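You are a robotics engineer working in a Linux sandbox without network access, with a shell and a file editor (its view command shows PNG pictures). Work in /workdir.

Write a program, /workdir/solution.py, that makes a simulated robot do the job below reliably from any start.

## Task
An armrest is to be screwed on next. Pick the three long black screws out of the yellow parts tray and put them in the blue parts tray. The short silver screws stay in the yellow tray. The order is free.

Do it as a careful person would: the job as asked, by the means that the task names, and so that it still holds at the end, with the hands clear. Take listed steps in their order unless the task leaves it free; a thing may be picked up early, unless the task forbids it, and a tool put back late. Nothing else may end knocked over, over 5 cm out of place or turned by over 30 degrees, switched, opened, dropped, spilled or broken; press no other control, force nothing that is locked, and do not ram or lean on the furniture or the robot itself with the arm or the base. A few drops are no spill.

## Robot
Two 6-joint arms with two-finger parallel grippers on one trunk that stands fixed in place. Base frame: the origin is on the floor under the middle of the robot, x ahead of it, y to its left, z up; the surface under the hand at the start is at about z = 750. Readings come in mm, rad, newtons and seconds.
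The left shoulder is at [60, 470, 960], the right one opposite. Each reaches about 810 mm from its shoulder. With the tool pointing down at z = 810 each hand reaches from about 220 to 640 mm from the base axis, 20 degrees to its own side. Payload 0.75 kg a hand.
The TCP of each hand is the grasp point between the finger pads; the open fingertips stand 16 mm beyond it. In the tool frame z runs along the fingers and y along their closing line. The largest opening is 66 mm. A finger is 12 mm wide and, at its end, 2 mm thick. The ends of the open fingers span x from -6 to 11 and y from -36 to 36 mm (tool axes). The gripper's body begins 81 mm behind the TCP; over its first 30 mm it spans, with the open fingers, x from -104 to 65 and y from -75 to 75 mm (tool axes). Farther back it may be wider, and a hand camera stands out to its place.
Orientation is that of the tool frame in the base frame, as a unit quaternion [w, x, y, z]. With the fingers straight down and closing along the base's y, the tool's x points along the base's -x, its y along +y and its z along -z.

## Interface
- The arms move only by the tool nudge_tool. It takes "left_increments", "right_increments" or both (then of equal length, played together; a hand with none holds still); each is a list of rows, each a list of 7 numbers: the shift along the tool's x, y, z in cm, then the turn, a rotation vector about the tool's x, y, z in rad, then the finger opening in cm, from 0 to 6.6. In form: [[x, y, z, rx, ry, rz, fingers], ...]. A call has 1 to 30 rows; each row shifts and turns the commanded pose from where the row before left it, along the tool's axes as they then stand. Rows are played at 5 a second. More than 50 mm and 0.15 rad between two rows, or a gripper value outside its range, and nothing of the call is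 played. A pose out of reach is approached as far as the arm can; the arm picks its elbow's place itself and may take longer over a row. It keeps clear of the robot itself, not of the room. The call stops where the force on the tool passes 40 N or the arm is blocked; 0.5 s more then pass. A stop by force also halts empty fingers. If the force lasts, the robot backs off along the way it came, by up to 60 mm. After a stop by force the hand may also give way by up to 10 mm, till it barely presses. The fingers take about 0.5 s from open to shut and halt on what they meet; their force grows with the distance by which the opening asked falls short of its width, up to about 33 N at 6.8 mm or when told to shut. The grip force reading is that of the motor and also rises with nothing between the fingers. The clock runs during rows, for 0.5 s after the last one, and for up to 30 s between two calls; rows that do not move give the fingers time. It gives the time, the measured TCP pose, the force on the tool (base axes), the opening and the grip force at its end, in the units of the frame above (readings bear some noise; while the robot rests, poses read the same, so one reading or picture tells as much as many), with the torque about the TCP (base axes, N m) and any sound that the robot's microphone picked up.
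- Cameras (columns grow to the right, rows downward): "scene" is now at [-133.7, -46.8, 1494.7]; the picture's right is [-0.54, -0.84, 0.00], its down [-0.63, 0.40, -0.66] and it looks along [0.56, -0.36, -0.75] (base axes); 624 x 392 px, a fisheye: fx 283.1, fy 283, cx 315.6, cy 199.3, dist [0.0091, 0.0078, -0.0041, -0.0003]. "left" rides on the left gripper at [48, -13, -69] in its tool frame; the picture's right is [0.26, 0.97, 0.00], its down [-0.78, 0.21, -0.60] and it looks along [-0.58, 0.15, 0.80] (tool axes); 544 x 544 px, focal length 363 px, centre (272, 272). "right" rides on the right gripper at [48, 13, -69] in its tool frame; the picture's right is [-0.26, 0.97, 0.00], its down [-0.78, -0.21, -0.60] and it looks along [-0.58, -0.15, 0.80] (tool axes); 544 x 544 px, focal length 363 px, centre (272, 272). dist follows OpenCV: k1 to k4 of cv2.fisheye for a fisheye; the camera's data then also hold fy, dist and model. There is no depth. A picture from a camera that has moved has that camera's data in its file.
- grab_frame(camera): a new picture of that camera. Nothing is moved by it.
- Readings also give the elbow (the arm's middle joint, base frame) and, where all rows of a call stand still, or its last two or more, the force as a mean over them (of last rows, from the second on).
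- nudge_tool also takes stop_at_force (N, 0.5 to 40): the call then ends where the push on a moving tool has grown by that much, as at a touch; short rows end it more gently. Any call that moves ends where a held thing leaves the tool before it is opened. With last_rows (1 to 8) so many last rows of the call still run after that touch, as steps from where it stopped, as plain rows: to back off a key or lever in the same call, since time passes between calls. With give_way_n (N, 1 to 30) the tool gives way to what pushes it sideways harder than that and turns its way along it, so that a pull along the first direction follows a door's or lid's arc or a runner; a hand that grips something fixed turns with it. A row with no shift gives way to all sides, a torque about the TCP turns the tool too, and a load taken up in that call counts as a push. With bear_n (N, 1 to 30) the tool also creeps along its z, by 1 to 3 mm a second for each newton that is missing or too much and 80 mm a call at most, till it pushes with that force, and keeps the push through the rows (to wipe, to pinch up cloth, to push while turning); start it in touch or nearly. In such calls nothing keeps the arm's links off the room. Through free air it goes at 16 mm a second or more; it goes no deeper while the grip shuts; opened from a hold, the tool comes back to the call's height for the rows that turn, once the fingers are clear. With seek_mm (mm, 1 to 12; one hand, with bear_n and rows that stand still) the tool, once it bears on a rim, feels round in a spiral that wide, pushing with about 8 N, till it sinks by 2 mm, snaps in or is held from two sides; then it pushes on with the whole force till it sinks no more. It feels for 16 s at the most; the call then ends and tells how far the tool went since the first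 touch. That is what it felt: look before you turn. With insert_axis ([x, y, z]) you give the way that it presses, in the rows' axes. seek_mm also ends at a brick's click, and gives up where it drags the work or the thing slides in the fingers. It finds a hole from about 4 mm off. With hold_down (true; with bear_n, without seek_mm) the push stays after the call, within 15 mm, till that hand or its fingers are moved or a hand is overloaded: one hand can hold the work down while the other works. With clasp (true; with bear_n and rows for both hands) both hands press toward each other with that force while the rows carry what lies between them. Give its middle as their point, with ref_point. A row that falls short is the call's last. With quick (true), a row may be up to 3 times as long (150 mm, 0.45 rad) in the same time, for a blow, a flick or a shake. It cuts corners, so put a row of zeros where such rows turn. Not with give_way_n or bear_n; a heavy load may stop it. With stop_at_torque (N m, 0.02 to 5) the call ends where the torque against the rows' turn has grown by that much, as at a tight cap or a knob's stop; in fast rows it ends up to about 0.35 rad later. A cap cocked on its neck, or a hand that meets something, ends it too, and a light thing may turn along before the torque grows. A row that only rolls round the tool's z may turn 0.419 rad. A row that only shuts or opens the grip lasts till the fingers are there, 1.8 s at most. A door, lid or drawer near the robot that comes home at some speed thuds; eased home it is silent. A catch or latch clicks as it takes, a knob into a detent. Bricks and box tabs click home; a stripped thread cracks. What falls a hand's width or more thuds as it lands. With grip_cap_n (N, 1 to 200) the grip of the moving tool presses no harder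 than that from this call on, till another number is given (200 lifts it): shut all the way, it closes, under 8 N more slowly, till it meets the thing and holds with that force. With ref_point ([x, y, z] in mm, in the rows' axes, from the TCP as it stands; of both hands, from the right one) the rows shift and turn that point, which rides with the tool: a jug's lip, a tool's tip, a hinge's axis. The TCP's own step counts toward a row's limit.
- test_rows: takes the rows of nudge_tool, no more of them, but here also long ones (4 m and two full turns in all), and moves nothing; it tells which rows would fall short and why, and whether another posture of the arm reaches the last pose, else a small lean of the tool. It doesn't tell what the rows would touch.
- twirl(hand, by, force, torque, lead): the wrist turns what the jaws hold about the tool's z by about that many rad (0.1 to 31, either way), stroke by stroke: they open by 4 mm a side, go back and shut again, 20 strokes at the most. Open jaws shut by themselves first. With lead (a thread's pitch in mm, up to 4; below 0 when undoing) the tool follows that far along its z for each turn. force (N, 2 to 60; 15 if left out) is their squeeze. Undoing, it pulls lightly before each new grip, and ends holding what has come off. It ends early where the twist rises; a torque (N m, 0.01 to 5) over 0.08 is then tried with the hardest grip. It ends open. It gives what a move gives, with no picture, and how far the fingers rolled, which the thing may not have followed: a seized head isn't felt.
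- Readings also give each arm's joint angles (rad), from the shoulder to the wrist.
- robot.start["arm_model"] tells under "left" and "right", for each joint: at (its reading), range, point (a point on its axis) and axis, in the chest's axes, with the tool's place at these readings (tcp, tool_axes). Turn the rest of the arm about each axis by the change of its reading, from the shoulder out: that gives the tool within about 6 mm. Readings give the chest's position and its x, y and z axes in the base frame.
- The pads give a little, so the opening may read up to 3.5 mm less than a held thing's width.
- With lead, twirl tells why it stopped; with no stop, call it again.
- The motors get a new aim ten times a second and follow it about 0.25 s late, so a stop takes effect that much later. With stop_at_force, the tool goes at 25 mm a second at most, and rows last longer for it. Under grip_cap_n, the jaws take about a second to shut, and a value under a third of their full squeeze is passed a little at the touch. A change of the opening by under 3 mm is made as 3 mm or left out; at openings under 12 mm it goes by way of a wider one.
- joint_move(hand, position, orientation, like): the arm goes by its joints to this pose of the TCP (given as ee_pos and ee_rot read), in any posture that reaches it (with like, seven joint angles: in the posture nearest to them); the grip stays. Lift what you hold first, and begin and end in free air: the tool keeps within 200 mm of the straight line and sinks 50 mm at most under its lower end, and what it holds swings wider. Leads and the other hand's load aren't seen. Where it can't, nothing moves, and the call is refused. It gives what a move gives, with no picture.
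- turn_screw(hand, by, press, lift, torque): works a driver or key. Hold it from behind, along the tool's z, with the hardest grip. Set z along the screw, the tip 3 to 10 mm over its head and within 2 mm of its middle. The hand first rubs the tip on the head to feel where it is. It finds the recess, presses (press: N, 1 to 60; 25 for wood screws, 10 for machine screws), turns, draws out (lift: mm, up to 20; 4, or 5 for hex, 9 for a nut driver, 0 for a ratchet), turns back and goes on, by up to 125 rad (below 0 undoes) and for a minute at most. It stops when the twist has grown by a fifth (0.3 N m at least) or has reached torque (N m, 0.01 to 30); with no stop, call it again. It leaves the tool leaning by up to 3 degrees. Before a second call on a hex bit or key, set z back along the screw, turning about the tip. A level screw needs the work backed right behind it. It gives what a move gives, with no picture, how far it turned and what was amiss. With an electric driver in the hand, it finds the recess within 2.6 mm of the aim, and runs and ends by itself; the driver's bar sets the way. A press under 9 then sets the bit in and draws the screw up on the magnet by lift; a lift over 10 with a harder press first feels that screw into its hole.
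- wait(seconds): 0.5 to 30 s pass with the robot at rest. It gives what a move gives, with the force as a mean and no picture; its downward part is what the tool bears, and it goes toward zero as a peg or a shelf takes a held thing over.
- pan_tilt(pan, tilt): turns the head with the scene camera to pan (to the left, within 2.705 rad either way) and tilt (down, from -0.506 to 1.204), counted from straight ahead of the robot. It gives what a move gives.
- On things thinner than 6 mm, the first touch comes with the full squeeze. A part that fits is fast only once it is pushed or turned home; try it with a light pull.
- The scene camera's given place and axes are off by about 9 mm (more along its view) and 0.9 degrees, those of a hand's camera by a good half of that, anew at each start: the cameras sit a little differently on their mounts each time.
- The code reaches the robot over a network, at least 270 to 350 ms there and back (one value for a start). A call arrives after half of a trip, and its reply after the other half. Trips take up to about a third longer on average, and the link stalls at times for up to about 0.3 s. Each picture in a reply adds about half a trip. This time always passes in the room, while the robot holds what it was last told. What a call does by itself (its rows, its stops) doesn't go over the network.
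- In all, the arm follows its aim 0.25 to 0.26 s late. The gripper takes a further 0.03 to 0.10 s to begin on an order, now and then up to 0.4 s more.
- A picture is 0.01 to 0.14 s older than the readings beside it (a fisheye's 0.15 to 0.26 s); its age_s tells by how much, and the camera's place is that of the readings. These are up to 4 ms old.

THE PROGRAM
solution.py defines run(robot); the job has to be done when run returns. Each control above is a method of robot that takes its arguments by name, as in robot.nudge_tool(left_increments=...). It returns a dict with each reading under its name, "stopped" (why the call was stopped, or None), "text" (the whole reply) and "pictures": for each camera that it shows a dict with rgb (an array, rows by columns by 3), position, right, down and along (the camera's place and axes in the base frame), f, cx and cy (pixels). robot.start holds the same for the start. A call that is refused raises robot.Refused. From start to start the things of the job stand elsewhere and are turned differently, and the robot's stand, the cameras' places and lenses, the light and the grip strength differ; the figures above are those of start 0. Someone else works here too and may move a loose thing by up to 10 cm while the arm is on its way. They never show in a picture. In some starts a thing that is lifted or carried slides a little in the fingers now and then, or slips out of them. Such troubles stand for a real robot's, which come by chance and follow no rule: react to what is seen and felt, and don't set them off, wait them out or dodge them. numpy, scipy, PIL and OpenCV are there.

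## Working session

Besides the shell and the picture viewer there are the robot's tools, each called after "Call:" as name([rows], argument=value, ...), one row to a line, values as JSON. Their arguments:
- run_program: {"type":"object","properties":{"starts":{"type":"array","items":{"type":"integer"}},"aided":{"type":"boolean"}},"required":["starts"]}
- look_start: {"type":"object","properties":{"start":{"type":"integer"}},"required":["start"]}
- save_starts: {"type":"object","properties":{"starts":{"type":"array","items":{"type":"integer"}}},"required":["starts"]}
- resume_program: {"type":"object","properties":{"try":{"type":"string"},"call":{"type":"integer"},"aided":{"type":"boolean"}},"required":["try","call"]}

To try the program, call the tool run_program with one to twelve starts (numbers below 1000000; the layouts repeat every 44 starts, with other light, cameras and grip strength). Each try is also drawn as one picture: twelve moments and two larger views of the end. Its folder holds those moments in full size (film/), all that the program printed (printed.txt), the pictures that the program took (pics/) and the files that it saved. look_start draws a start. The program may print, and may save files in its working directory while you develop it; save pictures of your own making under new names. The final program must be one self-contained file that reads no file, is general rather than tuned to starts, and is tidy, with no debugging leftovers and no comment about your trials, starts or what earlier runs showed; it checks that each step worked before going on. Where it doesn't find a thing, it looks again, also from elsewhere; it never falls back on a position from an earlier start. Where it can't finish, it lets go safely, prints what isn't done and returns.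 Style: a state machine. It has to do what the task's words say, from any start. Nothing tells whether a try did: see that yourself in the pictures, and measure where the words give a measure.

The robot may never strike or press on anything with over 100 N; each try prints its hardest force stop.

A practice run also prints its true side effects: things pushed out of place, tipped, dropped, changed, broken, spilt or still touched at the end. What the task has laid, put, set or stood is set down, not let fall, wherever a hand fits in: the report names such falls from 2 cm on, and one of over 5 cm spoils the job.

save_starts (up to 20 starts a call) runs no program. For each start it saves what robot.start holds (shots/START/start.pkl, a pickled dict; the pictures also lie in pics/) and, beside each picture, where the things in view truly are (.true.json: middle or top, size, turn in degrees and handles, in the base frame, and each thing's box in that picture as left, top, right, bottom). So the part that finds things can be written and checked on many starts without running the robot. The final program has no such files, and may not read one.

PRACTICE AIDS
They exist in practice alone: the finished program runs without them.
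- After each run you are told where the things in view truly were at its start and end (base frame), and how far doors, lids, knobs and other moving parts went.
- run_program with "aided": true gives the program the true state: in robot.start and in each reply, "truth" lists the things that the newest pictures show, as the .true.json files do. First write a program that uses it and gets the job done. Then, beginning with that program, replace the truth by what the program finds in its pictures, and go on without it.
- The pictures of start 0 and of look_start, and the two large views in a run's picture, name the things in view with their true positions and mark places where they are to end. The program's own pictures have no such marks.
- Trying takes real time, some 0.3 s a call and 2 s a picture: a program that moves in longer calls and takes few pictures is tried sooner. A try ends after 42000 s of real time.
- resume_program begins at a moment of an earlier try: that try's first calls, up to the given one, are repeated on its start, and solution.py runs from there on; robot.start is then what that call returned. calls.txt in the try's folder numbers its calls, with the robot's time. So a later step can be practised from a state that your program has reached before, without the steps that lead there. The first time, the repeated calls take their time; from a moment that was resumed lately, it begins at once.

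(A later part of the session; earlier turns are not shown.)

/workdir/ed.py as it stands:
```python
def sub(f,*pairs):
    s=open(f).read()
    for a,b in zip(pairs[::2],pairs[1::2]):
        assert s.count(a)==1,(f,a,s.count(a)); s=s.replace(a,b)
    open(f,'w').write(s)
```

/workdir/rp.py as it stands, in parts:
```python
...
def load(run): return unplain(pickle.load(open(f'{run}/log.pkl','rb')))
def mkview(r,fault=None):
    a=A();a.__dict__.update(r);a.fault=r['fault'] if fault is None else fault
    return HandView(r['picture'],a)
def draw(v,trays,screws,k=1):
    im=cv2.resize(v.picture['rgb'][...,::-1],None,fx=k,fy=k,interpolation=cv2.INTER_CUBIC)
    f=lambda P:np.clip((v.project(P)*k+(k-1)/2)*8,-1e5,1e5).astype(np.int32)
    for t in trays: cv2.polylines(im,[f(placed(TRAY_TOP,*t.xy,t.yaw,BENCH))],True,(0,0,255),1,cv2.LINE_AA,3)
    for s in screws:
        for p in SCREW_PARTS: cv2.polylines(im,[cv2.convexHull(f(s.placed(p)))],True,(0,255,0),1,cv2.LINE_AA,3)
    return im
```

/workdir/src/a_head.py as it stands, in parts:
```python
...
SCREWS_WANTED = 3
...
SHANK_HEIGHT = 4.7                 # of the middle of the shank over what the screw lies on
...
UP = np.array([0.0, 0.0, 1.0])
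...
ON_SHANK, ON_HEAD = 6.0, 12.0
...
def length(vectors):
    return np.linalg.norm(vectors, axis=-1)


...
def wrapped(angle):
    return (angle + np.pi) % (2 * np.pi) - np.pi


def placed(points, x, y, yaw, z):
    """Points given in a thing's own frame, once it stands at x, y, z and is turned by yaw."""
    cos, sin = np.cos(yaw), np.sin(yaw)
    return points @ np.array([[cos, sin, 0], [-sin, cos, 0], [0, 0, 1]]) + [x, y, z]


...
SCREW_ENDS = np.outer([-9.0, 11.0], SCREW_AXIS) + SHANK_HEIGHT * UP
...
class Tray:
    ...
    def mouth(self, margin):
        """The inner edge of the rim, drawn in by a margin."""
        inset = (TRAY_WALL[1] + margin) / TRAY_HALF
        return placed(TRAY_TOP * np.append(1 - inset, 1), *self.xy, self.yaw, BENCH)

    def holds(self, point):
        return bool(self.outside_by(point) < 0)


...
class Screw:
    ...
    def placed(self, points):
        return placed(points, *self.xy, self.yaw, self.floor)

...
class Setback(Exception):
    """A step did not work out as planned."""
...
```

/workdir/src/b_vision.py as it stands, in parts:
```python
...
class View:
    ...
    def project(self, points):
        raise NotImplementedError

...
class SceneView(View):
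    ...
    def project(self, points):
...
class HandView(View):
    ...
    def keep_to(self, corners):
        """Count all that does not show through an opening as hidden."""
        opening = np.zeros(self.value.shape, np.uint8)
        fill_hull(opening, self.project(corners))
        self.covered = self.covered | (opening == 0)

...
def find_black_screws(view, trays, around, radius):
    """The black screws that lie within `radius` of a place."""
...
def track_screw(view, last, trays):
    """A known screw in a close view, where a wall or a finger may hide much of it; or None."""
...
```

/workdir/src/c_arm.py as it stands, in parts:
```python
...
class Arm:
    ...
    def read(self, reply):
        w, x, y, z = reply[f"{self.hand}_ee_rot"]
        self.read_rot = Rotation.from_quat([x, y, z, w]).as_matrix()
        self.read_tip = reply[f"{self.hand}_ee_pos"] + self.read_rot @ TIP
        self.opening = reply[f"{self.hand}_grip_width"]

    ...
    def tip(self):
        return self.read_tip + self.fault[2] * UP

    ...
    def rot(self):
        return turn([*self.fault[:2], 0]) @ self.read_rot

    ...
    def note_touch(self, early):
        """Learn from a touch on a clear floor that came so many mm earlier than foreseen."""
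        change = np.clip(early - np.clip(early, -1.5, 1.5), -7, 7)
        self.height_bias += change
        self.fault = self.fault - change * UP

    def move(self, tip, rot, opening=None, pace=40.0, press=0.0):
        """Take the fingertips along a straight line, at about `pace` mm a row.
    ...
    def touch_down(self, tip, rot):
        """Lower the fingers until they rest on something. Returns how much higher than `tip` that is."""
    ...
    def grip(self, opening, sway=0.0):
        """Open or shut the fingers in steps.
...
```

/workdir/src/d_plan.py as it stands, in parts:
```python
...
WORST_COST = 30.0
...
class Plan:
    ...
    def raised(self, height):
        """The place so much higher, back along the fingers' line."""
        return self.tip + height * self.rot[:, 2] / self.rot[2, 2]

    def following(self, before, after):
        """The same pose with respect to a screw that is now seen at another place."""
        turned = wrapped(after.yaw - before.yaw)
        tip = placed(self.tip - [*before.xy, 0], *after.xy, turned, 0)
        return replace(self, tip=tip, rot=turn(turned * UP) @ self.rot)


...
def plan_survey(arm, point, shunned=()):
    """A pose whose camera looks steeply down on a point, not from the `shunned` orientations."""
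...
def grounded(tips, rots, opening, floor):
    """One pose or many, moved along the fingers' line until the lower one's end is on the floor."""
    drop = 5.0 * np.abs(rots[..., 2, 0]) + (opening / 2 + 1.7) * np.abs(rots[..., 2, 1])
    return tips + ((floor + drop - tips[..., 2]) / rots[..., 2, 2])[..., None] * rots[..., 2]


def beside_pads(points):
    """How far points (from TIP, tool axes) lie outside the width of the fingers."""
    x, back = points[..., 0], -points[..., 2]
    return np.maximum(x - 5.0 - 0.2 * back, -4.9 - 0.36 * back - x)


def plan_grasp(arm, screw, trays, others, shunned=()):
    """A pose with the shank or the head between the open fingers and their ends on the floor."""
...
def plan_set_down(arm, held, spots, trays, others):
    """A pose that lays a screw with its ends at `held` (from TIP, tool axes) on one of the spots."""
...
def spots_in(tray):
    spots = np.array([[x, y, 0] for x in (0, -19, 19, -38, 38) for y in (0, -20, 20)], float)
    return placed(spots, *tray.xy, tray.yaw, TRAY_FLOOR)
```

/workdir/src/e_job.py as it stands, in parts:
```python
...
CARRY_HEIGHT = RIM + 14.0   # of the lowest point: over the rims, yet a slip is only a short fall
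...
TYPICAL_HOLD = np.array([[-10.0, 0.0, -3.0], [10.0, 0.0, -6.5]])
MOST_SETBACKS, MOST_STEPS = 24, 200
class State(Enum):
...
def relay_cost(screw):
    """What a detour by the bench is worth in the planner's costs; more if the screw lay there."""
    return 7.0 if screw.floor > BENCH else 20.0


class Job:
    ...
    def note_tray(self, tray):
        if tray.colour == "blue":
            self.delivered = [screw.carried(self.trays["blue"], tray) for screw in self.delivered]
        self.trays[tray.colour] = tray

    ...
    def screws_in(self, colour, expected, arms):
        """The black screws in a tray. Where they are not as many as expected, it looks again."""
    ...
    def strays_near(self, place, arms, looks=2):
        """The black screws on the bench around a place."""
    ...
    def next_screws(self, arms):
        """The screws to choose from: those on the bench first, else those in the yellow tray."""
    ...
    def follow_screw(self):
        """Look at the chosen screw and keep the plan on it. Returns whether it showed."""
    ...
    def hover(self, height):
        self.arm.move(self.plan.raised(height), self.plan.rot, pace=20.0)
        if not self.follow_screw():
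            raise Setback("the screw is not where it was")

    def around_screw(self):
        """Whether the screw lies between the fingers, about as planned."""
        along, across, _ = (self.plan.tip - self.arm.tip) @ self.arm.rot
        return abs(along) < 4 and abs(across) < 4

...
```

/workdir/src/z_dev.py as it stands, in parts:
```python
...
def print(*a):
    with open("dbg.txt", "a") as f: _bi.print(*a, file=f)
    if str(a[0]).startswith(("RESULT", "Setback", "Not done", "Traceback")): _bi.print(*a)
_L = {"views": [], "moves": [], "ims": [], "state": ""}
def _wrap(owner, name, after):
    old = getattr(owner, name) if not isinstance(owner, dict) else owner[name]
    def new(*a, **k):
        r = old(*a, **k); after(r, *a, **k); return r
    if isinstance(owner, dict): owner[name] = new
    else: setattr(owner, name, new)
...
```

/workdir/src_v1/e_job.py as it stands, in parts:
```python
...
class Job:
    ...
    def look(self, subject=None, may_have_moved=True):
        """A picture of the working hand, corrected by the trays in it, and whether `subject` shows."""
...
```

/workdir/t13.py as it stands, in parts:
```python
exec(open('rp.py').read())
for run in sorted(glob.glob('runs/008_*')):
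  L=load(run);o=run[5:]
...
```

```bash
cd /workdir && cat src/e_job.py && cat src/z_dev.py && cat gs.sh mk.sh rp.py sv.py t14.py
```

```text
# ---------------------------------------------------------------- the job

HEAD_POSES = [(0.0, 0.95), (0.35, 0.85), (-0.35, 0.85), (0.0, 1.15), (0.0, 0.7)]
CARRY_HEIGHT = RIM + 14.0   # of the lowest point: over the rims, yet a slip is only a short fall
HELD_OPENING = (2.5, 15.0)  # what the fingers read on a shank, at the least, and on a head, at most
TYPICAL_HOLD = np.array([[-10.0, 0.0, -3.0], [10.0, 0.0, -6.5]])
MOST_SETBACKS, MOST_STEPS = 24, 200


class State(Enum):
    LOCATE = auto()         # find both trays with the scene camera
    COUNT = auto()          # count the screws in the blue tray
    SEEK = auto()           # find the next screw and choose the hand for it
    SEARCH = auto()         # look over the bench for a screw that is in neither tray
    APPROACH = auto()       # steer the fingers down around the screw
    GRASP = auto()          # shut them and lift
    CARRY = auto()          # take the screw over the blue tray
    RELAY = auto()          # take it over a spot on the bench that both hands reach
    SET_DOWN = auto()       # lower it, let go and draw back
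    CONFIRM = auto()        # see that the yellow tray holds no more black screws
    FINISH = auto()


def relay_cost(screw):
    """What a detour by the bench is worth in the planner's costs; more if the screw lay there."""
    return 7.0 if screw.floor > BENCH else 20.0


class Job:
    def __init__(self, robot):
        self.robot = robot
        self.arms = [Arm(robot, hand) for hand in ("left", "right")]
        self.arm = self.arms[0]     # the one over the bench; the other is parked
        self.witness = None         # the arm that has last seen the blue tray
        self.scene = None
        self.trays = {}
        self.delivered = []         # the black screws in the blue tray
        self.silver = []            # the silver ones in the yellow tray
        self.loose = []             # where screws were laid down or lost on the way
        self.tried = []             # the tool orientations of the tries since the last good grasp
        self.blocked = []           # where the held screw has not reached the floor
        self.screw = self.plan = self.held = None
        self.setbacks = 0
        self.done = False

    def run(self):
        state = State.LOCATE
        for _ in range(MOST_STEPS):
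            if state is State.FINISH:
                break
            try:
                state = getattr(self, state.name.lower())()
            except (Setback, self.robot.Refused) as setback:
                state = self.recover(setback)
        self.finish()

    def recover(self, setback):
        print(f"Setback: {setback}.")
        self.setbacks += 1
        if isinstance(setback, Slipped):
            self.loose.append(self.arm.tip[:2])
        if self.setbacks > MOST_SETBACKS:
            return State.FINISH
        if self.arm.holding:
            return State.CARRY if len(self.blocked) < 3 else State.RELAY
        return State.COUNT if len(self.trays) == 2 and self.setbacks % 4 else State.LOCATE

    # ------------------------------------------------------------ looking

    def note_tray(self, tray):
        if tray.colour == "blue":
            self.delivered = [screw.carried(self.trays["blue"], tray) for screw in self.delivered]
        self.trays[tray.colour] = tray

    def look_from_head(self):
        for pan, tilt in HEAD_POSES:
            self.robot.pan_tilt(pan=pan, tilt=tilt)
            yield SceneView(self.robot.grab_frame(camera="scene")["pictures"]["scene"])

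    def look_down(self, place, arms, shunned):
        """A view from above of a place, by the best of these arms; None if it is out of reach."""
        plans = {arm: plan_survey(arm, place, shunned) for arm in arms}
        costs = {arm: plan.cost + 6 * (arm is not self.arm) for arm, plan in plans.items() if plan}
        if not costs:
            return None
        arm = min(costs, key=costs.get)
        if arm is not self.arm:
            self.arm.park()
            self.arm = arm
        arm.rise(RIM + 45)
        arm.move(plans[arm].tip, plans[arm].rot, WIDE_OPEN)
        return arm.look()

    def tray_views(self, colour, arms):
        """Views of a whole tray, each from another side, corrected by its rim."""
        shunned = []
        for _ in range(4):
            last = self.trays[colour]
            view = self.look_down(last.xy, arms, shunned)
            if view is None:
                return
            fit = fit_tray(view, last)
            if fit is None:
                rough, share = spot_tray(view, colour, last.xy, 210, last)
                if share > 0.15:
                    self.note_tray(rough)
                    fit = fit_tray(view, rough)
            if length(self.trays[colour].xy - last.xy) < 45:
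                shunned.append(self.arm.rot)
                if fit:
                    self.note_tray(fit[0])
                    view.fault = fit[1]
                    self.arm.take_bearings(view.fault)
                    yield view

    def screws_in(self, colour, expected, arms):
        """The black screws in a tray. Where they are not as many as expected, it looks again."""
        most = None
        for look, view in enumerate(self.tray_views(colour, arms)):
            tray = self.trays[colour]
            screws = [screw for screw in find_black_screws(view, [tray], tray.xy, 85)
                      if tray.holds(screw.xy)]
            if colour == "blue":
                self.witness = self.arm
            else:
                self.silver = find_silver_screws(view, tray, screws)
            if len(screws) == expected or most is not None and len(screws) >= len(most) and look:
                return screws
            most = screws if most is None else most
        if most is None:
            self.trays.pop(colour)
            raise Setback(f"the {colour} tray is not where it was")
        return most

    def strays_near(self, place, arms, looks=2):
        """The black screws on the bench around a place."""
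        shunned = []
        for _ in range(looks):
            view = self.look_down(place, arms, shunned)
            if view is None:
                break
            shunned.append(self.arm.rot)
            screws = [screw for screw in find_black_screws(view, self.trays.values(), place, 130)
                      if screw.floor == BENCH]
            if screws:
                return screws
        return []

    def next_screws(self, arms):
        """The screws to choose from: those on the bench first, else those in the yellow tray."""
        while self.loose:
            screws = self.strays_near(self.loose[-1], arms)
            if screws:
                return screws
            self.loose.pop()
        return self.screws_in("yellow", max(SCREWS_WANTED - len(self.delivered), 1), arms)

    def follow_screw(self):
        """Look at the chosen screw and keep the plan on it. Returns whether it showed."""
        last = self.screw
        screws = find_black_screws(self.arm.look(), self.trays.values(), last.xy, 30)
        misfits = [length(s.xy - last.xy) + 12 * abs(wrapped(s.yaw - last.yaw)) for s in screws]
        if not screws or min(misfits) > 18:
            return False
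        self.screw = replace(screws[int(np.argmin(misfits))], floor=last.floor)
        self.plan = self.plan.following(last, self.screw)
        return True

    # ------------------------------------------------------------ the states

    def locate(self):
        for arm in self.arms:
            arm.park()
        self.trays, self.delivered = {}, []
        for self.scene in self.look_from_head():
            for colour in ("yellow", "blue"):
                tray, share = spot_tray(self.scene, colour, [520, 0], 420)
                if share > 0.55:
                    self.trays[colour] = tray
            if len(self.trays) == 2:
                return State.COUNT
        raise Setback("the scene camera does not show both trays")

    def count(self):
        self.delivered = self.screws_in("blue", len(self.delivered), self.arms)
        return State.CONFIRM if len(self.delivered) >= SCREWS_WANTED else State.SEEK

    def confirm(self):
        self.done = not self.screws_in("yellow", 0, self.arms)
        return State.FINISH if self.done else State.SEEK

    def seek(self):
        screws = self.next_screws(self.arms)
        if not screws:
            return State.SEARCH
        arm, self.screw, self.plan = self.best_grasp(self.arms, screws)
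        if not arm is self.arm is self.witness:
            # The hands disagree by centimetres, so each works only from what its own camera saw.
            if plan_survey(arm, self.trays["blue"].xy):
                self.delivered = self.screws_in("blue", len(self.delivered), [arm])
            _, self.screw, self.plan = self.best_grasp([arm], self.next_screws([arm]))
        return State.APPROACH

    def best_grasp(self, arms, screws):
        trays, options = list(self.trays.values()), []
        for arm in arms:
            onward = plan_set_down(arm, TYPICAL_HOLD, spots_in(self.trays["blue"]), trays, [])
            for screw in screws:
                others = [other for other in screws + self.silver if other is not screw]
                plan = plan_grasp(arm, screw, trays, others, self.tried)
                if plan:
                    cost = plan.cost + min(onward.cost if onward else np.inf, relay_cost(screw))
                    options.append((cost + 1.5 * (arm is not self.arm), arm, screw, plan))
        if not options:
            raise Setback("no screw is within reach")
        return min(options, key=lambda option: option[0])[1:]

    def search(self):
        yellow, blue = self.trays["yellow"].xy, self.trays["blue"].xy
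        around = [110 * np.array([np.cos(way), np.sin(way)]) for way in np.arange(6) * np.pi / 3]
        for place in [(yellow + blue) / 2, *(yellow + around), *(blue + around)]:
            screws = self.strays_near(place, self.arms, looks=1)
            if screws:
                self.loose += [screw.xy for screw in screws]
                return State.SEEK
        self.setbacks += MOST_SETBACKS // 3
        raise Setback("a black screw is nowhere to be seen")

    def approach(self):
        arm, over_rim = self.arm, RIM - self.screw.floor
        self.tried.append(self.plan.rot)
        clear = finger_gap(self.plan.tip[None], self.plan.rot[None], self.plan.opening,
                           self.trays.values(), self.screw.xy)[0] > 5
        arm.move(self.plan.raised(over_rim + 42), self.plan.rot, self.plan.opening)
        self.hover(over_rim + 16)
        for last_try in (False, False, True):
            self.hover(14)
            rest = grounded(self.plan.tip[None], self.plan.rot[None], self.plan.opening,
                            self.screw.floor)[0]
            early = arm.touch_down(self.plan.tip, self.plan.rot) - (rest - self.plan.tip)[2] - 1.0
            if clear or early < 0:
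                arm.note_touch(early)
            if (self.follow_screw() and self.around_screw() or last_try) and early < 7:
                return State.GRASP
            arm.rise(self.screw.floor + 26)
        raise Setback("the fingers do not reach down to the screw")

    def hover(self, height):
        self.arm.move(self.plan.raised(height), self.plan.rot, pace=20.0)
        if not self.follow_screw():
            raise Setback("the screw is not where it was")

    def around_screw(self):
        """Whether the screw lies between the fingers, about as planned."""
        along, across, _ = (self.plan.tip - self.arm.tip) @ self.arm.rot
        return abs(along) < 4 and abs(across) < 4

    def grasp(self):
        arm = self.arm
        ends = (self.screw.placed(SCREW_ENDS) - arm.tip) @ arm.rot
        arm.grip(0.0)
        if not HELD_OPENING[0] < arm.opening < HELD_OPENING[1]:
            arm.grip(self.plan.opening)
            raise Setback("the fingers shut on no screw")
        arm.holding, self.held, self.tried, self.blocked = True, ends * [1, 0, 1], [], []
        if self.screw.floor == BENCH and self.loose:
            self.loose.pop()
        arm.move(self.plan.raised(CARRY_HEIGHT - self.screw.floor), arm.rot, pace=20.0)
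        return State.CARRY

    def carry(self):
        arm = self.arm
        arm.rise(CARRY_HEIGHT)
        for _ in range(4):
            last = self.trays["blue"]
            self.plan = plan_set_down(arm, self.held, spots_in(last), list(self.trays.values()),
                                      self.delivered + self.blocked)
            if self.plan is None or self.plan.cost > relay_cost(self.screw) + 4:
                break
            arm.move(self.plan.raised(CARRY_HEIGHT - TRAY_FLOOR), self.plan.rot, pace=25.0)
            tray, share = spot_tray(arm.look(), "blue", last.xy, 210, last)
            if share < 0.15:
                self.find_blue_again()
            elif length(tray.xy - last.xy) + 40 * abs(tray.yaw - last.yaw) > 13:
                self.note_tray(tray)
            else:
                return State.SET_DOWN
        return State.RELAY

    def find_blue_again(self):
        for scene in self.look_from_head():
            tray, share = spot_tray(scene, "blue", self.trays["blue"].xy, 240, self.trays["blue"])
            if share > 0.4:
                self.note_tray(tray)
                return

    def relay(self):
        arm, trays = self.arm, list(self.trays.values())
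        spot = handover_spot(self.scene, self.arms, trays)
        self.plan = None if spot is None else plan_set_down(arm, self.held, spot[None], trays, [])
        if self.plan is None:
            raise Setback("there is no place to lay the screw for the other hand")
        arm.rise(CARRY_HEIGHT)
        arm.move(self.plan.raised(CARRY_HEIGHT - BENCH), self.plan.rot, pace=25.0)
        return State.SET_DOWN

    def set_down(self):
        arm, plan = self.arm, self.plan
        laid = Screw((plan.tip + plan.rot @ self.held.mean(axis=0))[:2], 0.0, TRAY_FLOOR)
        arm.move(plan.raised(14), plan.rot, pace=15.0)
        if arm.touch_down(plan.tip + UP, plan.rot) > 11:
            self.blocked.append(laid)
            raise Setback("the screw does not reach the floor")
        self.let_go()
        if self.trays["blue"].holds(laid.xy):
            self.delivered.append(laid)
        else:
            self.loose.append(laid.xy)
        return State.COUNT

    def let_go(self):
        arm = self.arm
        arm.holding = False
        arm.grip(max(RELEASE_OPEN - 4, arm.opening + 7))
        if arm.opening < RELEASE_OPEN - 7:
            raise Setback("the fingers did not open")
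        arm.rise(RIM + 45)

    def lay_down_here(self):
        arm = self.arm
        if arm.holding:
            arm.touch_down(np.append(arm.tip[:2], floor_under(arm.tip, self.trays.values()) + 3), arm.rot)
            self.let_go()

    def finish(self):
        for step in [self.lay_down_here] + [arm.park for arm in self.arms]:
            try:
                step()
            except (Setback, self.robot.Refused) as setback:
                print(f"Setback: {setback}.")
        if not self.done:
            print(f"Not done: {len(self.delivered)} of the {SCREWS_WANTED} black screws are known "
                  "to be in the blue tray.")


def run(robot):
    Job(robot).run()


# ================================================================ DEV ONLY
import pickle as _pk, time as _tm, traceback as _tb
np.set_printoptions(linewidth=200, suppress=True, precision=1)
import builtins as _bi
def print(*a):
    with open("dbg.txt", "a") as f: _bi.print(*a, file=f)
    if str(a[0]).startswith(("RESULT", "Setback", "Not done", "Traceback")): _bi.print(*a)
_L = {"views": [], "moves": [], "ims": [], "state": ""}
def _wrap(owner, name, after):
    old = getattr(owner, name) if not isinstance(owner, dict) else owner[name]
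    def new(*a, **k):
        r = old(*a, **k); after(r, *a, **k); return r
    if isinstance(owner, dict): owner[name] = new
    else: setattr(owner, name, new)
def _desc(arm, p):
    return (f"cost {p.cost:.1f} tip {p.tip} lean {np.degrees(np.arccos(min(1,-p.rot[2,2]))):.0f} side {np.degrees(np.arcsin(p.rot[2,1])):.0f} "
            f"D {arm.chain.stretch(p.tip,p.rot):.0f} roll {arm.chain.joints(p.tip,p.rot)[5]:.1f} open {p.opening:.0f} " + (lambda j: (lambda x, al: f"s {(p.tip-[*x.xy,x.floor+4.7])@al:.0f} askew {np.degrees(np.arcsin(p.rot[:,1]@al)):.0f} gap {finger_gap(p.tip[None],p.rot[None],p.opening,j.trays.values(),p.tip)[0]:.0f}")(j.screw, turn(j.screw.yaw*UP)@SCREW_AXIS))(_L["job"]))
def _st(name):
    old = getattr(Job, name)
    def new(self):
        _L["state"] = name
        print(f"== {name} {self.arm.hand} t={_L.get('t',0):.0f}", _desc(self.arm, self.plan) if name in ("approach", "set_down") else "")
        return old(self)
    setattr(Job, name, new)
for _s in State: _st(_s.name.lower())
def _moved(r, self, tip, rot, opening=None, pace=40, press=0):
    touching = press
    e = self.tip - tip; u = unit((tip - self.chain.shoulder) * [1, 1, 0])
    _L["moves"].append((self.hand, tip, rot, self.tip, self.rot, self.lag, touching))
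    print(f"   mv z{tip[2]:.0f} D{self.chain.stretch(tip,rot):.0f} err(r,t,z) {np.array([e@u, np.cross(u,e)[2], e[2]])} rot {np.degrees(length(turn_between(rot,self.rot))):.1f} lag{self.lag[1]*1000:.0f} F{_L.get('F')}" + (" TOUCH" if touching else ""))
_wrap(Arm, "move", _moved)
_wrap(Arm, "grip", lambda r, self, o: print(f"   grip {o} -> {self.opening} z {self.tip[2]:.1f} F{_L.get('F')}"))
def _read(r, self, reply):
    _L["t"] = reply.get("time_s", 0); _L["F"] = np.round(reply[self.hand + "_ft_force"]).astype(int)
    if reply.get("stopped") or "out of reach" in reply.get("text", ""): print("   STOP", reply.get("stopped") or reply["text"][:300])
_wrap(Arm, "read", _read)
def _looked(v, a):
    job = _L["job"]
    _L["views"].append(dict(picture=v.picture, read_tip=v.read_tip, read_rot=v.read_rot, opening=v.opening, camera_axes=v.camera_axes, camera_place=v.camera_place,
                            wood=v.wood, fault=v.fault, before=(dict(job.trays), v.fault.copy()), trays=dict(job.trays), state=_L["state"], subject=None, ok=False, screws=[], silver=[], hand=a.hand,
                            screw=job.screw, plan=vars(job.plan) if job.plan else None, holding=a.holding))
    _L["ims"].append((v, _L["views"][-1]["trays"], _L["views"][-1]))
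    print(f"   look#{len(_L['views'])-1}")
_wrap(Arm, "look", _looked)
def _fitted(r, view, tray):
    rec = _L["views"][-1]; rec["subject"] = tray.colour
    if r:
        rec["trays"][tray.colour], rec["fault"], rec["ok"] = r[0], r[1], True
        print(f"      fit {tray.colour} {r[0].xy} {np.degrees(r[0].yaw):.1f} tilt {np.degrees(r[1][:2])} dz {r[1][2]:.1f}")
    else: print(f"      fit {tray.colour} FAILED")
_wrap(globals(), "fit_tray", _fitted)
def _spotted(r, view, colour, middle, half, last=None):
    print(f"      spot {colour} {r[0].xy} {np.degrees(r[0].yaw):.0f} share {r[1]:.2f}", f"off {length(r[0].xy-last.xy):.0f} {np.degrees(r[0].yaw-last.yaw):.0f}" if last else "")
_wrap(globals(), "spot_tray", _spotted)
def _found(r, view, *a):
    _L["views"][-1]["screws"] = r
    print("      screws", *(f"{s.xy} {np.degrees(wrapped(s.yaw)):.0f}" for s in r))
_wrap(globals(), "find_black_screws", _found)
def _silver(r, *a):
    _L["views"][-1]["silver"] = r; print("      silver", *(s.xy for s in r[::2]))
_wrap(globals(), "find_silver_screws", _silver)
_wrap(Job, "around_screw", lambda r, self: print("   OFFSET", (self.plan.tip - self.arm.tip) @ self.arm.rot, r))
_wrap(Arm, "note_touch", lambda r, self, e: print(f"   early {e:.1f} bias {self.height_bias:.1f}"))
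_wrap(globals(), "find_camera_place", lambda r, v: print("   camera", None if r is None else r - v.camera_place))
def _draw(v, trays, rec, i):
    im = v.picture["rgb"][..., ::-1].copy()
    cv2.drawContours(im, cv2.findContours(v.covered.astype(np.uint8), cv2.RETR_LIST, cv2.CHAIN_APPROX_NONE)[0], -1, (255, 255, 0))
    for t in trays.values():
        P = placed(TRAY_TOP, *t.xy, t.yaw, BENCH)
        if ((P - v.centre) @ v.camera()[1][:, 2]).min() > 10:
            cv2.polylines(im, [np.clip(v.project(P) * 8, -1e5, 1e5).astype(np.int32)], True, (0, 0, 255) if rec["ok"] else (255, 0, 255), 1, cv2.LINE_AA, 3)
    for s in rec["screws"]:
        for p in SCREW_PARTS: cv2.polylines(im, [cv2.convexHull((v.project(s.placed(p)) * 8).astype(np.int32))], True, (0, 255, 0), 1, cv2.LINE_AA, 3)
    for s in rec["silver"][::2]: cv2.circle(im, tuple(int(c) for c in v.project(np.append(s.xy, 758))), 14, (255, 0, 0), 2)
    im = im[:360]; cv2.putText(im, f"{i} {rec['hand'][0]} {rec['state']}", (5, 350), 0, 1.0, (255, 255, 255), 2)
    return im
def run(robot):
    job = _L["job"] = Job(robot)
    try: job.run()
    except Exception: print(_tb.format_exc())
    print("RESULT done", job.done, "setbacks", job.setbacks, "t", _L.get("t"))
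    ims = [_draw(*x, i) for i, x in enumerate(_L["ims"])]
    for k in range(0, len(ims), 30):
        part = ims[k:k + 30]
        while len(part) % 6: part.append(part[0] * 0)
        cv2.imwrite(f"ov{k//30}.jpg", cv2.resize(np.vstack([np.hstack(part[i:i + 6]) for i in range(0, len(part), 6)]), None, fx=.5, fy=.5, interpolation=cv2.INTER_AREA))
    def plain(x):
        if isinstance(x, (Tray, Screw)): return (type(x).__name__, vars(x))
        if isinstance(x, dict): return {k: plain(v) for k, v in x.items()}
        if isinstance(x, (list, tuple)): return [plain(v) for v in x]
        return x
    _pk.dump(plain({"views": _L["views"], "moves": _L["moves"], "scene": job.scene.picture if job.scene else None}), open("log.pkl", "wb"))
    for k in ("views", "moves", "ims"): _L[k].clear()
#!/bin/sh
# grasp summary of runs
for r in "$@"; do echo "$r $(grep RESULT $r/dbg.txt)"; awk '/== approach/{a=$3" c"$6; sub(/.*lean/,"l"); a=a" "$0; o=""} /early/{o=o" e"$2} /OFFSET/{x=$0; sub(/.*OFFSET/,"",x); o=o x} /grip 0.0/{print "  ",a,"|",o,"->",$4; a="regrip"; o=""} /Setback|STOP|FAILED|Trace/{print "    !",substr($0,1,110)}' $r/dbg.txt | sed 's/  */ /g; s/True//g; s/side /b/; s/l /l/; s/roll [-0-9.]* //; s/open /o/; s/askew /a/; s/gap /g/; s/D /D/; s/ s / s/'; done
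#!/bin/sh
cd /workdir
cat src/a_head.py src/b_vision.py src/c_arm.py src/d_plan.py src/e_job.py > solution.py
[ "$1" = final ] || cat src/z_dev.py >> solution.py
python -c "import ast;ast.parse(open('solution.py').read())" && wc -l solution.py
# offline replay helpers
import sys,pickle,time,json,glob
exec(''.join(open(f'src/{f}.py').read() for f in('a_head','b_vision','c_arm','d_plan')))
np.set_printoptions(linewidth=200,suppress=True,precision=2)
class A: pass
def unplain(x):
    if isinstance(x,tuple) and len(x)==2 and x[0] in('Tray','Screw'): return globals()[x[0]](**x[1])
    if isinstance(x,dict): return {k:unplain(v) for k,v in x.items()}
    if isinstance(x,list): return [unplain(v) for v in x]
    return x
def load(run): return unplain(pickle.load(open(f'{run}/log.pkl','rb')))
def mkview(r,fault=None):
    a=A();a.__dict__.update(r);a.fault=r['fault'] if fault is None else fault
    return HandView(r['picture'],a)
def draw(v,trays,screws,k=1):
    im=cv2.resize(v.picture['rgb'][...,::-1],None,fx=k,fy=k,interpolation=cv2.INTER_CUBIC)
    f=lambda P:np.clip((v.project(P)*k+(k-1)/2)*8,-1e5,1e5).astype(np.int32)
    for t in trays: cv2.polylines(im,[f(placed(TRAY_TOP,*t.xy,t.yaw,BENCH))],True,(0,0,255),1,cv2.LINE_AA,3)
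    for s in screws:
        for p in SCREW_PARTS: cv2.polylines(im,[cv2.convexHull(f(s.placed(p)))],True,(0,255,0),1,cv2.LINE_AA,3)
    return im
exec(open('rp.py').read())
ims=[]
for a in sys.argv[1:]:
    run,idx=a.split(':');L=load('runs/'+run)
    for i in map(int,idx.split(',')):
        r=L['views'][i];ims.append(draw(mkview(r),r['trays'].values(),r['screws'])[:400])
while len(ims)%3: ims.append(ims[0]*0)
cv2.imwrite('a.png',np.vstack([np.hstack(ims[i:i+3]) for i in range(0,len(ims),3)]))
exec(open('rp.py').read())
src=open('src/b_vision.py').read()
f=src[src.index('def find_black_screws'):src.index('def find_silver')].replace("    count, labels","    globals()['DARK']=dark\n    count, labels")
exec(f)
f=src[src.index('def match_screw'):src.index('def fit_screw')].replace("    if middle is None:","    print(' score %.2f'%best[0],end='')\n    if middle is None:").replace("    if share <","    print(' share %.2f vis %.2f dark %.2f'%(share,seen.sum()/shape.sum(),dark[seen].mean()),end='')\n    if share <").replace("    return (screw, shape) if","    print(' lighter %.2f'%(lighter.mean()),end='')\n    return (screw, shape) if")
exec(f)
ims=[]
for run in sorted(glob.glob('runs/009_*')):
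    L=load(run)
    for i,r in enumerate(L['views']):
        if r['state']=='approach' and (not r['screws'] or min(abs(wrapped(s.yaw-r['screw'].yaw)) for s in r['screws'])>.5):
            v=mkview(r);print(run[9:],i,end='');S=find_black_screws(v,r['trays'].values(),r['screw'].xy,30);print()
            im=draw(v,[],[r['screw']]);c=v.project(r['screw'].placed(SHANK_HEIGHT*UP))
            crop=lambda m:cv2.getRectSubPix(m,(160,160),tuple(map(float,c)))
            ims.append(np.vstack([crop(im),crop(np.repeat((DARK*255).astype(np.uint8)[...,None],3,2))]))
while len(ims)%10: ims.append(ims[0]*0)
cv2.imwrite('a.png',np.vstack([np.hstack(ims[i:i+10]) for i in range(0,len(ims),10)]))
```

```bash
cd /workdir && ls runs | tail -15 && cat > t15.py <<'EOF'
exec(open('rp.py').read())
ims=[];n=0;bad=0;T=0
for run in sorted(glob.glob('runs/009_*')+glob.glob('runs/008_*')):
    L=load(run)
    for i,r in enumerate(L['views']):
        if r['state']!='approach': continue
        v=mkview(r);t=time.time();s=track_screw(v,r['screw'],r['trays'].values());T+=time.time()-t;n+=1
        old=min(r['screws'],key=lambda o:length(o.xy-r['screw'].xy)) if r['screws'] else None
        odd = s is None or old is None or length(s.xy-old.xy)>1.5 or abs(wrapped(s.yaw-old.yaw))>.15
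        if odd:
            bad+=s is None
            print(run[5:],i,'new',None if s is None else (s.xy-r['screw'].xy, round(np.degrees(wrapped(s.yaw-r['screw'].yaw)))),'old',None if old is None else (old.xy-r['screw'].xy, round(np.degrees(wrapped(old.yaw-r['screw'].yaw)))))
            im=draw(v,[],[s] if s else []);c=v.project(r['screw'].placed(SHANK_HEIGHT*UP))
            cv2.drawContours(im, cv2.findContours(v.covered.astype(np.uint8), cv2.RETR_LIST, cv2.CHAIN_APPROX_NONE)[0], -1, (255, 255, 0))
            im=cv2.getRectSubPix(im,(190,190),tuple(map(float,c)));cv2.putText(im,f'{run[6:8]}/{run[14:]}:{i}',(2,14),0,.5,(255,255,255));ims.append(im)
print(n,bad,T/n)
while len(ims)%8: ims.append(ims[0]*0)
cv2.imwrite('a.png',np.vstack([np.hstack(ims[i:i+8]) for i in range(0,len(ims),8)]))
EOF
python t15.py
```

```text
006_start1
006_start19
006_start33
006_start39
007_start7
008_start1
008_start10
008_start19
008_start3
008_start5
008_start9
009_start1
009_start10
009_start3
009_start5
008_start3 14 new None old (array([ 5.78, 15.8 ]), 1)
008_start3 15 new None old None
008_start3 44 new (array([-2.59, -7.89]), -2) old (array([-0.16, -6.26]), -1)
009_start1 17 new (array([1.62, 0.45]), -1) old (array([ 5.08, -1.24]), 172)
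009_start1 20 new None old (array([ 16.77, -14.75]), 133)
009_start1 25 new None old (array([ 18.31, -18.98]), -5)
009_start1 26 new None old None
009_start1 48 new (array([8.23, 6.02]), -4) old None
009_start1 65 new (array([ 4.11, -0.34]), 18) old (array([ 5.49, -1.76]), 27)
009_start1 69 new (array([ 2.08, -0.35]), -10) old (array([0.91, 1.39]), 1)
009_start1 70 new None old (array([ 7.87, 14.57]), -2)
009_start1 71 new (array([-2.35, -7.06]), -5) old (array([-3.39, -4.7 ]), -3)
009_start1 72 new (array([5.42, 3.1 ]), -4) old (array([4.68, 5.93]), -3)
009_start1 88 new (array([6.47, 6.2 ]), -2) old (array([ 7.37, 10.91]), 0)
009_start1 89 new None old (array([20.14, 24.67]), 0)
009_start1 90 new None old (array([12.83, 26.62]), -13)
009_start1 96 new None old (array([9.85, 7.25]), -3)
009_start1 103 new None old (array([ 16.84, -16.11]), -2)
009_start1 104 new None old (array([ 11.98, -14.59]), -3)
009_start1 107 new None old None
009_start1 112 new None old (array([ 15.75, -16.34]), -4)
009_start1 114 new None old (array([ 11.42, -18.  ]), 0)
009_start1 115 new None old (array([ 11.88, -17.44]), 0)
009_start10 16 new (array([ 1.73, -1.34]), 0) old None
009_start3 10 new (array([ 3.4 , -0.65]), -1) old None
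009_start3 12 new (array([ 4.  , -0.91]), 1) old None
009_start3 13 new (array([ 3.37, -1.38]), 0) old None
009_start3 17 new (array([-0.1 , -0.68]), 1) old None
009_start3 21 new (array([0.07, 0.48]), 0) old None
009_start3 39 new (array([2.98, 0.57]), 1) old None
009_start3 45 new (array([ 3.46, -1.63]), 2) old None
009_start3 47 new (array([ 7.44, -2.54]), -4) old None
009_start3 49 new (array([ 5.24, -1.21]), 0) old None
009_start5 19 new (array([-0.34, -0.64]), 1) old (array([ 13.6 , -13.81]), 153)
009_start5 27 new (array([-0.21, -0.37]), 1) old (array([ 16.  , -12.98]), 164)
166 15 0.12017143203551511
```

View /workdir/a.png

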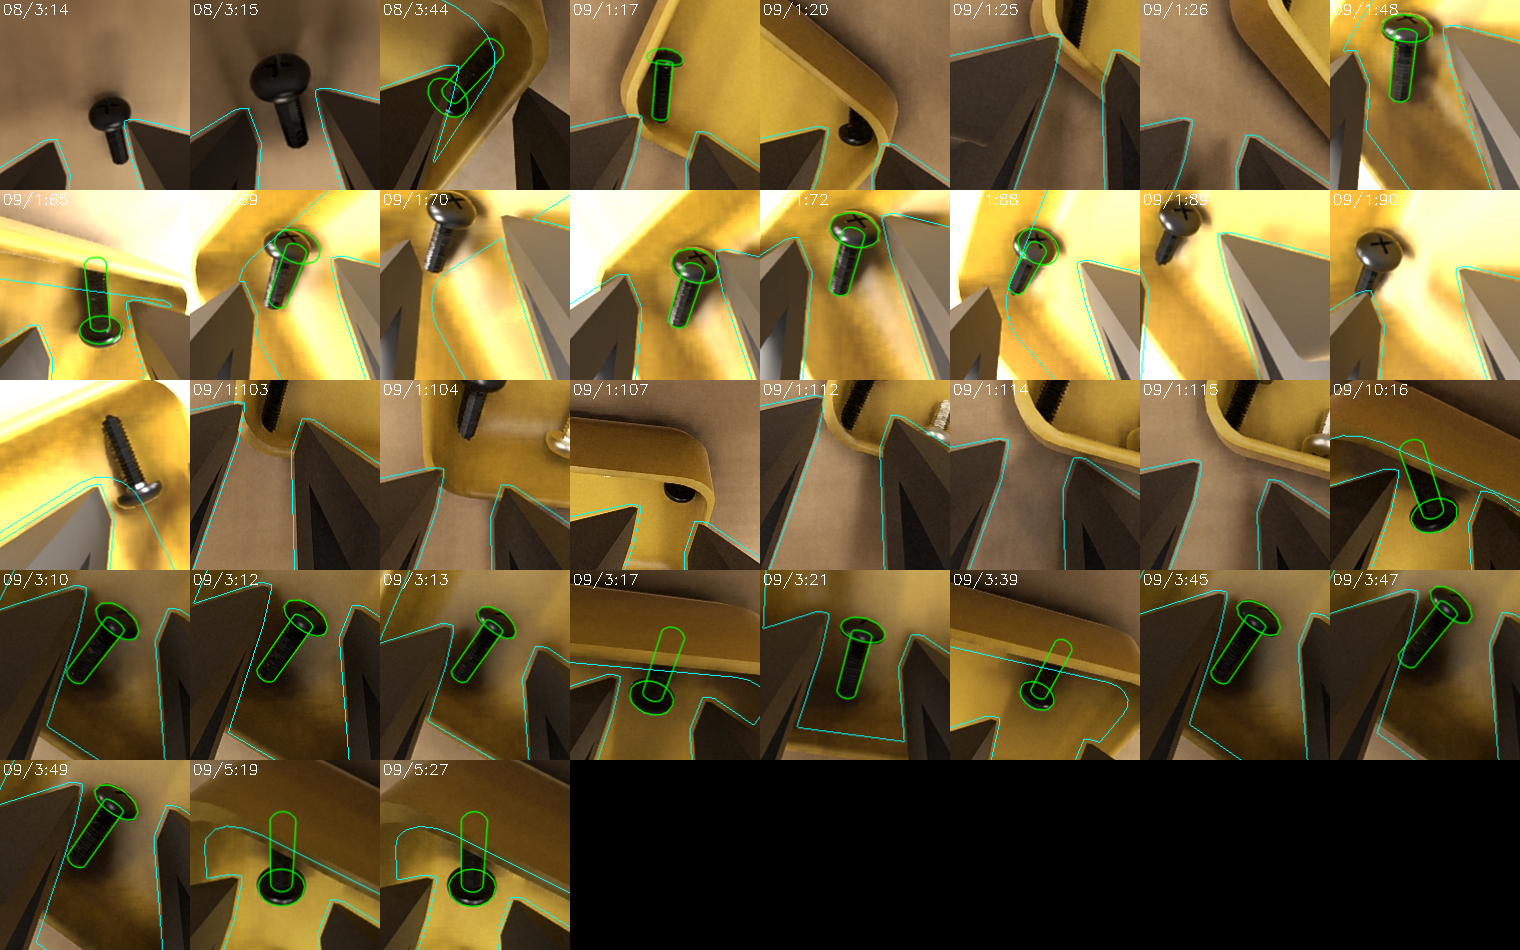

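```bash
cd /workdir && cat ed.py && cat > e1.py <<'EOF'
from ed import sub
f='src/e_job.py'
sub(f,'''            tray = self.trays[colour]
            screws = [screw for''','''            tray = self.trays[colour]
            view.keep_to(tray.mouth(0.5))
            screws = [screw for''',
'''        while self.loose:
            screws = self.strays_near(self.loose[-1], arms)
            if screws:
                return screws
            self.loose.pop()
        return self.screws_in("yellow", max(SCREWS_WANTED - len(self.delivered), 1), arms)
''','''        screws, missing = [], max(SCREWS_WANTED - len(self.delivered), 1)
        if any(plan_survey(arm, self.trays["yellow"].xy) for arm in arms):
            screws = self.screws_in("yellow", max(missing - len(self.loose), 0), arms)
        while self.loose:
            strays = self.strays_near(self.loose[-1], arms) if len(screws) < missing else []
            if strays:
                return strays
            self.loose.pop()
        return screws
''',
'''        last = self.screw
        screws = find_black_screws(self.arm.look(), self.trays.values(), last.xy, 30)
        misfits = [length(s.xy - last.xy) + 12 * abs(wrapped(s.yaw - last.yaw)) for s in screws]
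        if not screws or min(misfits) > 18:
            return False
        self.screw = replace(screws[int(np.argmin(misfits))], floor=last.floor)
        self.plan = self.plan.following(last, self.screw)
        return True
''','''        last, yellow = self.screw, self.trays["yellow"]
        screw = track_screw(self.arm.look(), last, self.trays.values())
        if screw is None:
            return False
        self.screw, self.plan = screw, self.plan.following(last, screw)
        if yellow.holds(last.xy):
            self.note_tray(replace(yellow, xy=yellow.xy + screw.xy - last.xy))
        return True
''',
'''        arm, self.screw, self.plan = self.best_grasp(self.arms, screws)
        if not arm is self.arm is self.witness:
            # The hands disagree by centimetres, so each works only from what its own camera saw.
            if plan_survey(arm, self.trays["blue"].xy):
                self.delivered = self.screws_in("blue", len(self.delivered), [arm])
            _, self.screw, self.plan = self.best_grasp([arm], self.next_screws([arm]))
        return State.APPROACH

    def best_grasp(self, arms, screws):
        trays, options = list(self.trays.values()), []
        for arm in arms:
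            onward = plan_set_down(arm, TYPICAL_HOLD, spots_in(self.trays["blue"]), trays, [])
            for screw in screws:
                others = [other for other in screws + self.silver if other is not screw]
                plan = plan_grasp(arm, screw, trays, others, self.tried)
                if plan:
                    cost = plan.cost + min(onward.cost if onward else np.inf, relay_cost(screw))
                    options.append((cost + 1.5 * (arm is not self.arm), arm, screw, plan))
        if not options:
            raise Setback("no screw is within reach")
        return min(options, key=lambda option: option[0])[1:]
''','''        options = {arm: self.best_grasp(arm, screws) for arm in self.arms}
        # The hands disagree by centimetres, so each works only from what its own camera has seen.
        informed = self.arm is self.witness
        for _ in range(3):
            arm = min(options, key=lambda arm: options[arm][0] + 2.0 * (arm is not self.arm))
            if informed and arm is self.arm:
                break
            if plan_survey(arm, self.trays["blue"].xy):
                self.delivered = self.screws_in("blue", len(self.delivered), [arm])
            options[arm], informed = self.best_grasp(arm, self.next_screws([arm])), True
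        _, self.screw, self.plan = options[self.arm]
        if self.plan is None:
            self.setbacks += MOST_SETBACKS // 4
            raise Setback("no screw is within reach")
        return State.APPROACH

    def best_grasp(self, arm, screws):
        """The cost of the easiest screw for an arm, with that screw and the plan for it."""
        trays, best = list(self.trays.values()), (2 * WORST_COST, None, None)
        onward = plan_set_down(arm, TYPICAL_HOLD, spots_in(self.trays["blue"]), trays, [])
        for screw in screws:
            others = [other for other in screws + self.silver if other is not screw]
            plan = plan_grasp(arm, screw, trays, others, self.tried)
            if plan:
                cost = plan.cost + min(onward.cost if onward else np.inf, relay_cost(screw))
                best = min(best, (cost, screw, plan), key=lambda option: option[0])
        return best
''',
'''        for last_try in (False, False, True):
            self.hover(14)
            rest = grounded(self.plan.tip[None], self.plan.rot[None], self.plan.opening,
                            self.screw.floor)[0]
            early = arm.touch_down(self.plan.tip, self.plan.rot) - (rest - self.plan.tip)[2] - 1.0
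            if clear or early < 0:
                arm.note_touch(early)
            if (self.follow_screw() and self.around_screw() or last_try) and early < 7:
                return State.GRASP
''','''        for leeway in (4.0, 4.5, 6.0):
            self.hover(14)
            early = arm.touch_down(self.plan.tip, self.plan.rot)
            if clear or early < 0:
                arm.note_touch(early)
            if self.follow_screw() and self.off_plan() < leeway and early < 7:
                return State.GRASP
''',
'''    def around_screw(self):
        """Whether the screw lies between the fingers, about as planned."""
        along, across, _ = (self.plan.tip - self.arm.tip) @ self.arm.rot
        return abs(along) < 4 and abs(across) < 4
''','''    def off_plan(self):
        """How far the fingers stand beside the place on the screw that they are to grip."""
        return np.abs((self.plan.tip - self.arm.tip) @ self.arm.rot[:, :2]).max()
''',
'''        ends = (self.screw.placed(SCREW_ENDS) - arm.tip) @ arm.rot
        arm.grip(0.0)
''','''        tip, rot = arm.tip, arm.rot
        head = (self.screw.placed(SCREW_ENDS[1]) - tip) @ rot
        travel = max(arm.opening - (ON_HEAD if beside_pads(head) < 0 else ON_SHANK), 0) / 2
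        arm.grip(0.0, sway=travel * np.clip(-rot[2, 1] / 0.08, -1, 1))
''',
'''        arm.holding, self.held, self.tried, self.blocked = True, ends * [1, 0, 1], [], []
''','''        ends = self.screw.placed(SCREW_ENDS) - grounded(tip, rot, arm.opening, self.screw.floor)
        arm.holding, self.held, self.tried, self.blocked = True, ends @ rot * [1, 0, 1], [], []
''',
'''        arm.move(self.plan.raised(CARRY_HEIGHT - self.screw.floor), arm.rot, pace=20.0)
        return State.CARRY
''','''        return State.CARRY
''')
f='src/z_dev.py'
sub(f,'''lambda r, self, o: print(f"   grip {o} -> {self.opening} z {self.tip[2]:.1f} F{_L.get('F')}"))''',
'''lambda r, self, o, sway=0: print(f"   grip {o} -> {self.opening} sway {sway:.1f} z {self.tip[2]:.1f} F{_L.get('F')}"))''',
'''print("   STOP", reply.get("stopped") or reply["text"][:300])''',
'''print("   STOP", reply.get("stopped") or reply["text"][max(0, reply["text"].find("out of reach") - 100):][:250].replace("\\n", " "))
    if reply.get("truth") and not reply.get("pictures") is None:
        for th in reply["truth"]:
            _L.setdefault("truth", {})[th.get("name")] = th''',
'''_wrap(Job, "around_screw", lambda r, self: print("   OFFSET", (self.plan.tip - self.arm.tip) @ self.arm.rot, r))''',
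'''_wrap(Job, "off_plan", lambda r, self: print("   OFFSET", (self.plan.tip - self.arm.tip) @ self.arm.rot))
def _tracked(r, view, last, trays):
    _L["views"][-1]["screws"] = [r] if r else []
    print("      track", f"{r.xy - last.xy} {np.degrees(wrapped(r.yaw - last.yaw)):.0f}" if r else "LOST")
_wrap(globals(), "track_screw", _tracked)
_wrap(Job, "best_grasp", lambda r, self, arm, screws: print(f"      option {arm.hand} {r[0]:.1f}"))''')
sub(f,'''
    if reply.get("truth") and not reply.get("pictures") is None:
        for th in reply["truth"]:
            _L.setdefault("truth", {})[th.get("name")] = th''','')
EOF
python e1.py && ./mk.sh && sed -i 's/Setback|STOP|FAILED|Trace/Setback|STOP|FAILED|Trace|LOST/' gs.sh
```

```text
def sub(f,*pairs):
    s=open(f).read()
    for a,b in zip(pairs[::2],pairs[1::2]):
        assert s.count(a)==1,(f,a,s.count(a)); s=s.replace(a,b)
    open(f,'w').write(s)
1460 solution.py
```

Call:
run_program(starts=[1,3,5,10])

```text
start 1: the program ran to its end; ended at 181 s after 73 calls; force stops 0; side effects: none; picture: runs/010_start1/film.png
truly, at the start (base frame, mm): parts tray middle [392.0, -81.0, 763.0], turned -157.0 degrees; long screw middle [480.0, 16.0, 759.0], turned -61.0 degrees; parts tray middle [525.0, 2.0, 763.0], turned -45.0 degrees
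truly, at the end (base frame, mm): long screw middle [417.0, -92.0, 759.0], turned -69.0 degrees; parts tray middle [393.0, -77.0, 763.0], turned -157.0 degrees; long screw middle [382.0, -61.0, 759.0], turned -134.0 degrees; long screw middle [374.0, -88.0, 759.0], turned -93.0 degrees
truly, parts that move: spares drawer slides from 0 (shut) to 360 (open) mm: 0 at the start, 0 to 0 on the way, 0 at the end
RESULT done True setbacks 0 t 180.3

start 3: the program ran to its end; ended at 347 s after 145 calls; force stops 0; side effects: none; picture: runs/010_start3/film.png
truly, at the start (base frame, mm): parts tray middle [426.0, -180.0, 763.0], turned -119.0 degrees; parts tray middle [608.0, 85.0, 763.0], turned -45.0 degrees
truly, at the end (base frame, mm): long screw middle [416.0, -207.0, 759.0], turned 126.0 degrees; parts tray middle [423.0, -189.0, 763.0], turned -119.0 degrees; long screw middle [449.0, -184.0, 759.0], turned 95.0 degrees; long screw middle [415.0, -162.0, 759.0], turned -86.0 degrees
truly, parts that move: spares drawer slides from 0 (shut) to 360 (open) mm: 0 at the start, 0 to 0 on the way, 0 at the end; third swivel hood of the base turns from 0 (shut) to 360 (open) degrees: -0 at the start, -0 to -0 on the way, -0 at the end; third twin wheel of the base turns from 0 (shut) to 360 (open) degrees: 0 at the start, 0 to 0 on the way, 0 at the end; fourth swivel hood of the base turns from 0 (shut) to 360 (open) degrees: -0 at the start, -0 to -0 on the way, -0 at the end; fourth twin wheel of the base turns from 0 (shut) to 360 (open) degrees: 0 at the start, 0 to 0 on the way, 0 at the end; fifth swivel hood of the base turns from 0 (shut) to 360 (open) degrees: -0 at the start, -0 to -0 on the way, -0 at the end; fifth twin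 wheel of the base turns from 0 (shut) to 360 (open) degrees: -0 at the start, -0 to -0 on the way, -0 at the end
RESULT done True setbacks 0 t 347.3

start 5: the program ran to its end; ended at 204 s after 89 calls; force stops 0; side effects: none; picture: runs/010_start5/film.png
truly, at the start (base frame, mm): long screw middle [574.0, -6.0, 759.0], turned -108.0 degrees; parts tray middle [409.0, -92.0, 763.0], turned -66.0 degrees; long screw middle [543.0, -37.0, 759.0], turned -61.0 degrees; long screw middle [595.0, -41.0, 759.0], turned -14.0 degrees; parts tray middle [588.0, -51.0, 763.0], turned -45.0 degrees; short screw middle [605.0, -87.0, 759.0], turned -138.0 degrees; short screw middle [631.0, -65.0, 759.0], turned 175.0 degrees
truly, at the end (base frame, mm): long screw middle [405.0, -73.0, 759.0], turned -151.0 degrees; parts tray middle [410.0, -89.0, 763.0], turned -66.0 degrees; long screw middle [387.0, -97.0, 759.0], turned 118.0 degrees; long screw middle [420.0, -112.0, 759.0], turned 8.0 degrees
truly, parts that move: spares drawer slides from 0 (shut) to 360 (open) mm: 0 at the start, 0 to 0 on the way, 0 at the end; third swivel hood of the base turns from 0 (shut) to 360 (open) degrees: -0 at the start, -0 to -0 on the way, -0 at the end; third twin wheel of the base turns from 0 (shut) to 360 (open) degrees: 0 at the start, 0 to 0 on the way, 0 at the end; fourth swivel hood of the base turns from 0 (shut) to 360 (open) degrees: -0 at the start, -0 to -0 on the way, -0 at the end; fifth swivel hood of the base turns from 0 (shut) to 360 (open) degrees: -0 at the start, -0 to -0 on the way, -0 at the end; fifth twin wheel of the base turns from 0 (shut) to 360 (open) degrees: -0 at the start, -0 to -0 on the way, -0 at the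 end
Setback: the fingers shut on no screw.
RESULT done True setbacks 1 t 203.7

start 10: the program ran to its end; ended at 166 s after 70 calls; force stops 0; side effects: none; picture: runs/010_start10/film.png
truly, at the start (base frame, mm): long screw middle [670.0, 207.0, 759.0], turned -108.0 degrees; parts tray middle [474.0, -14.0, 763.0], turned -110.0 degrees; long screw middle [639.0, 176.0, 759.0], turned -61.0 degrees; long screw middle [691.0, 171.0, 759.0], turned -14.0 degrees
truly, at the end (base frame, mm): parts tray middle [473.0, -9.0, 763.0], turned -110.0 degrees
truly, parts that move: spares drawer slides from 0 (shut) to 360 (open) mm: 0 at the start, 0 to 0 on the way, 0 at the end; third swivel hood of the base turns from 0 (shut) to 360 (open) degrees: -0 at the start, -0 to -0 on the way, -0 at the end; third twin wheel of the base turns from 0 (shut) to 360 (open) degrees: 0 at the start, 0 to 0 on the way, 0 at the end; fourth swivel hood of the base turns from 0 (shut) to 360 (open) degrees: -0 at the start, -0 to -0 on the way, -0 at the end; fourth twin wheel of the base turns from 0 (shut) to 360 (open) degrees: 0 at the start, 0 to 0 on the way, 0 at the end
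RESULT done True setbacks 0 t 165.6
```

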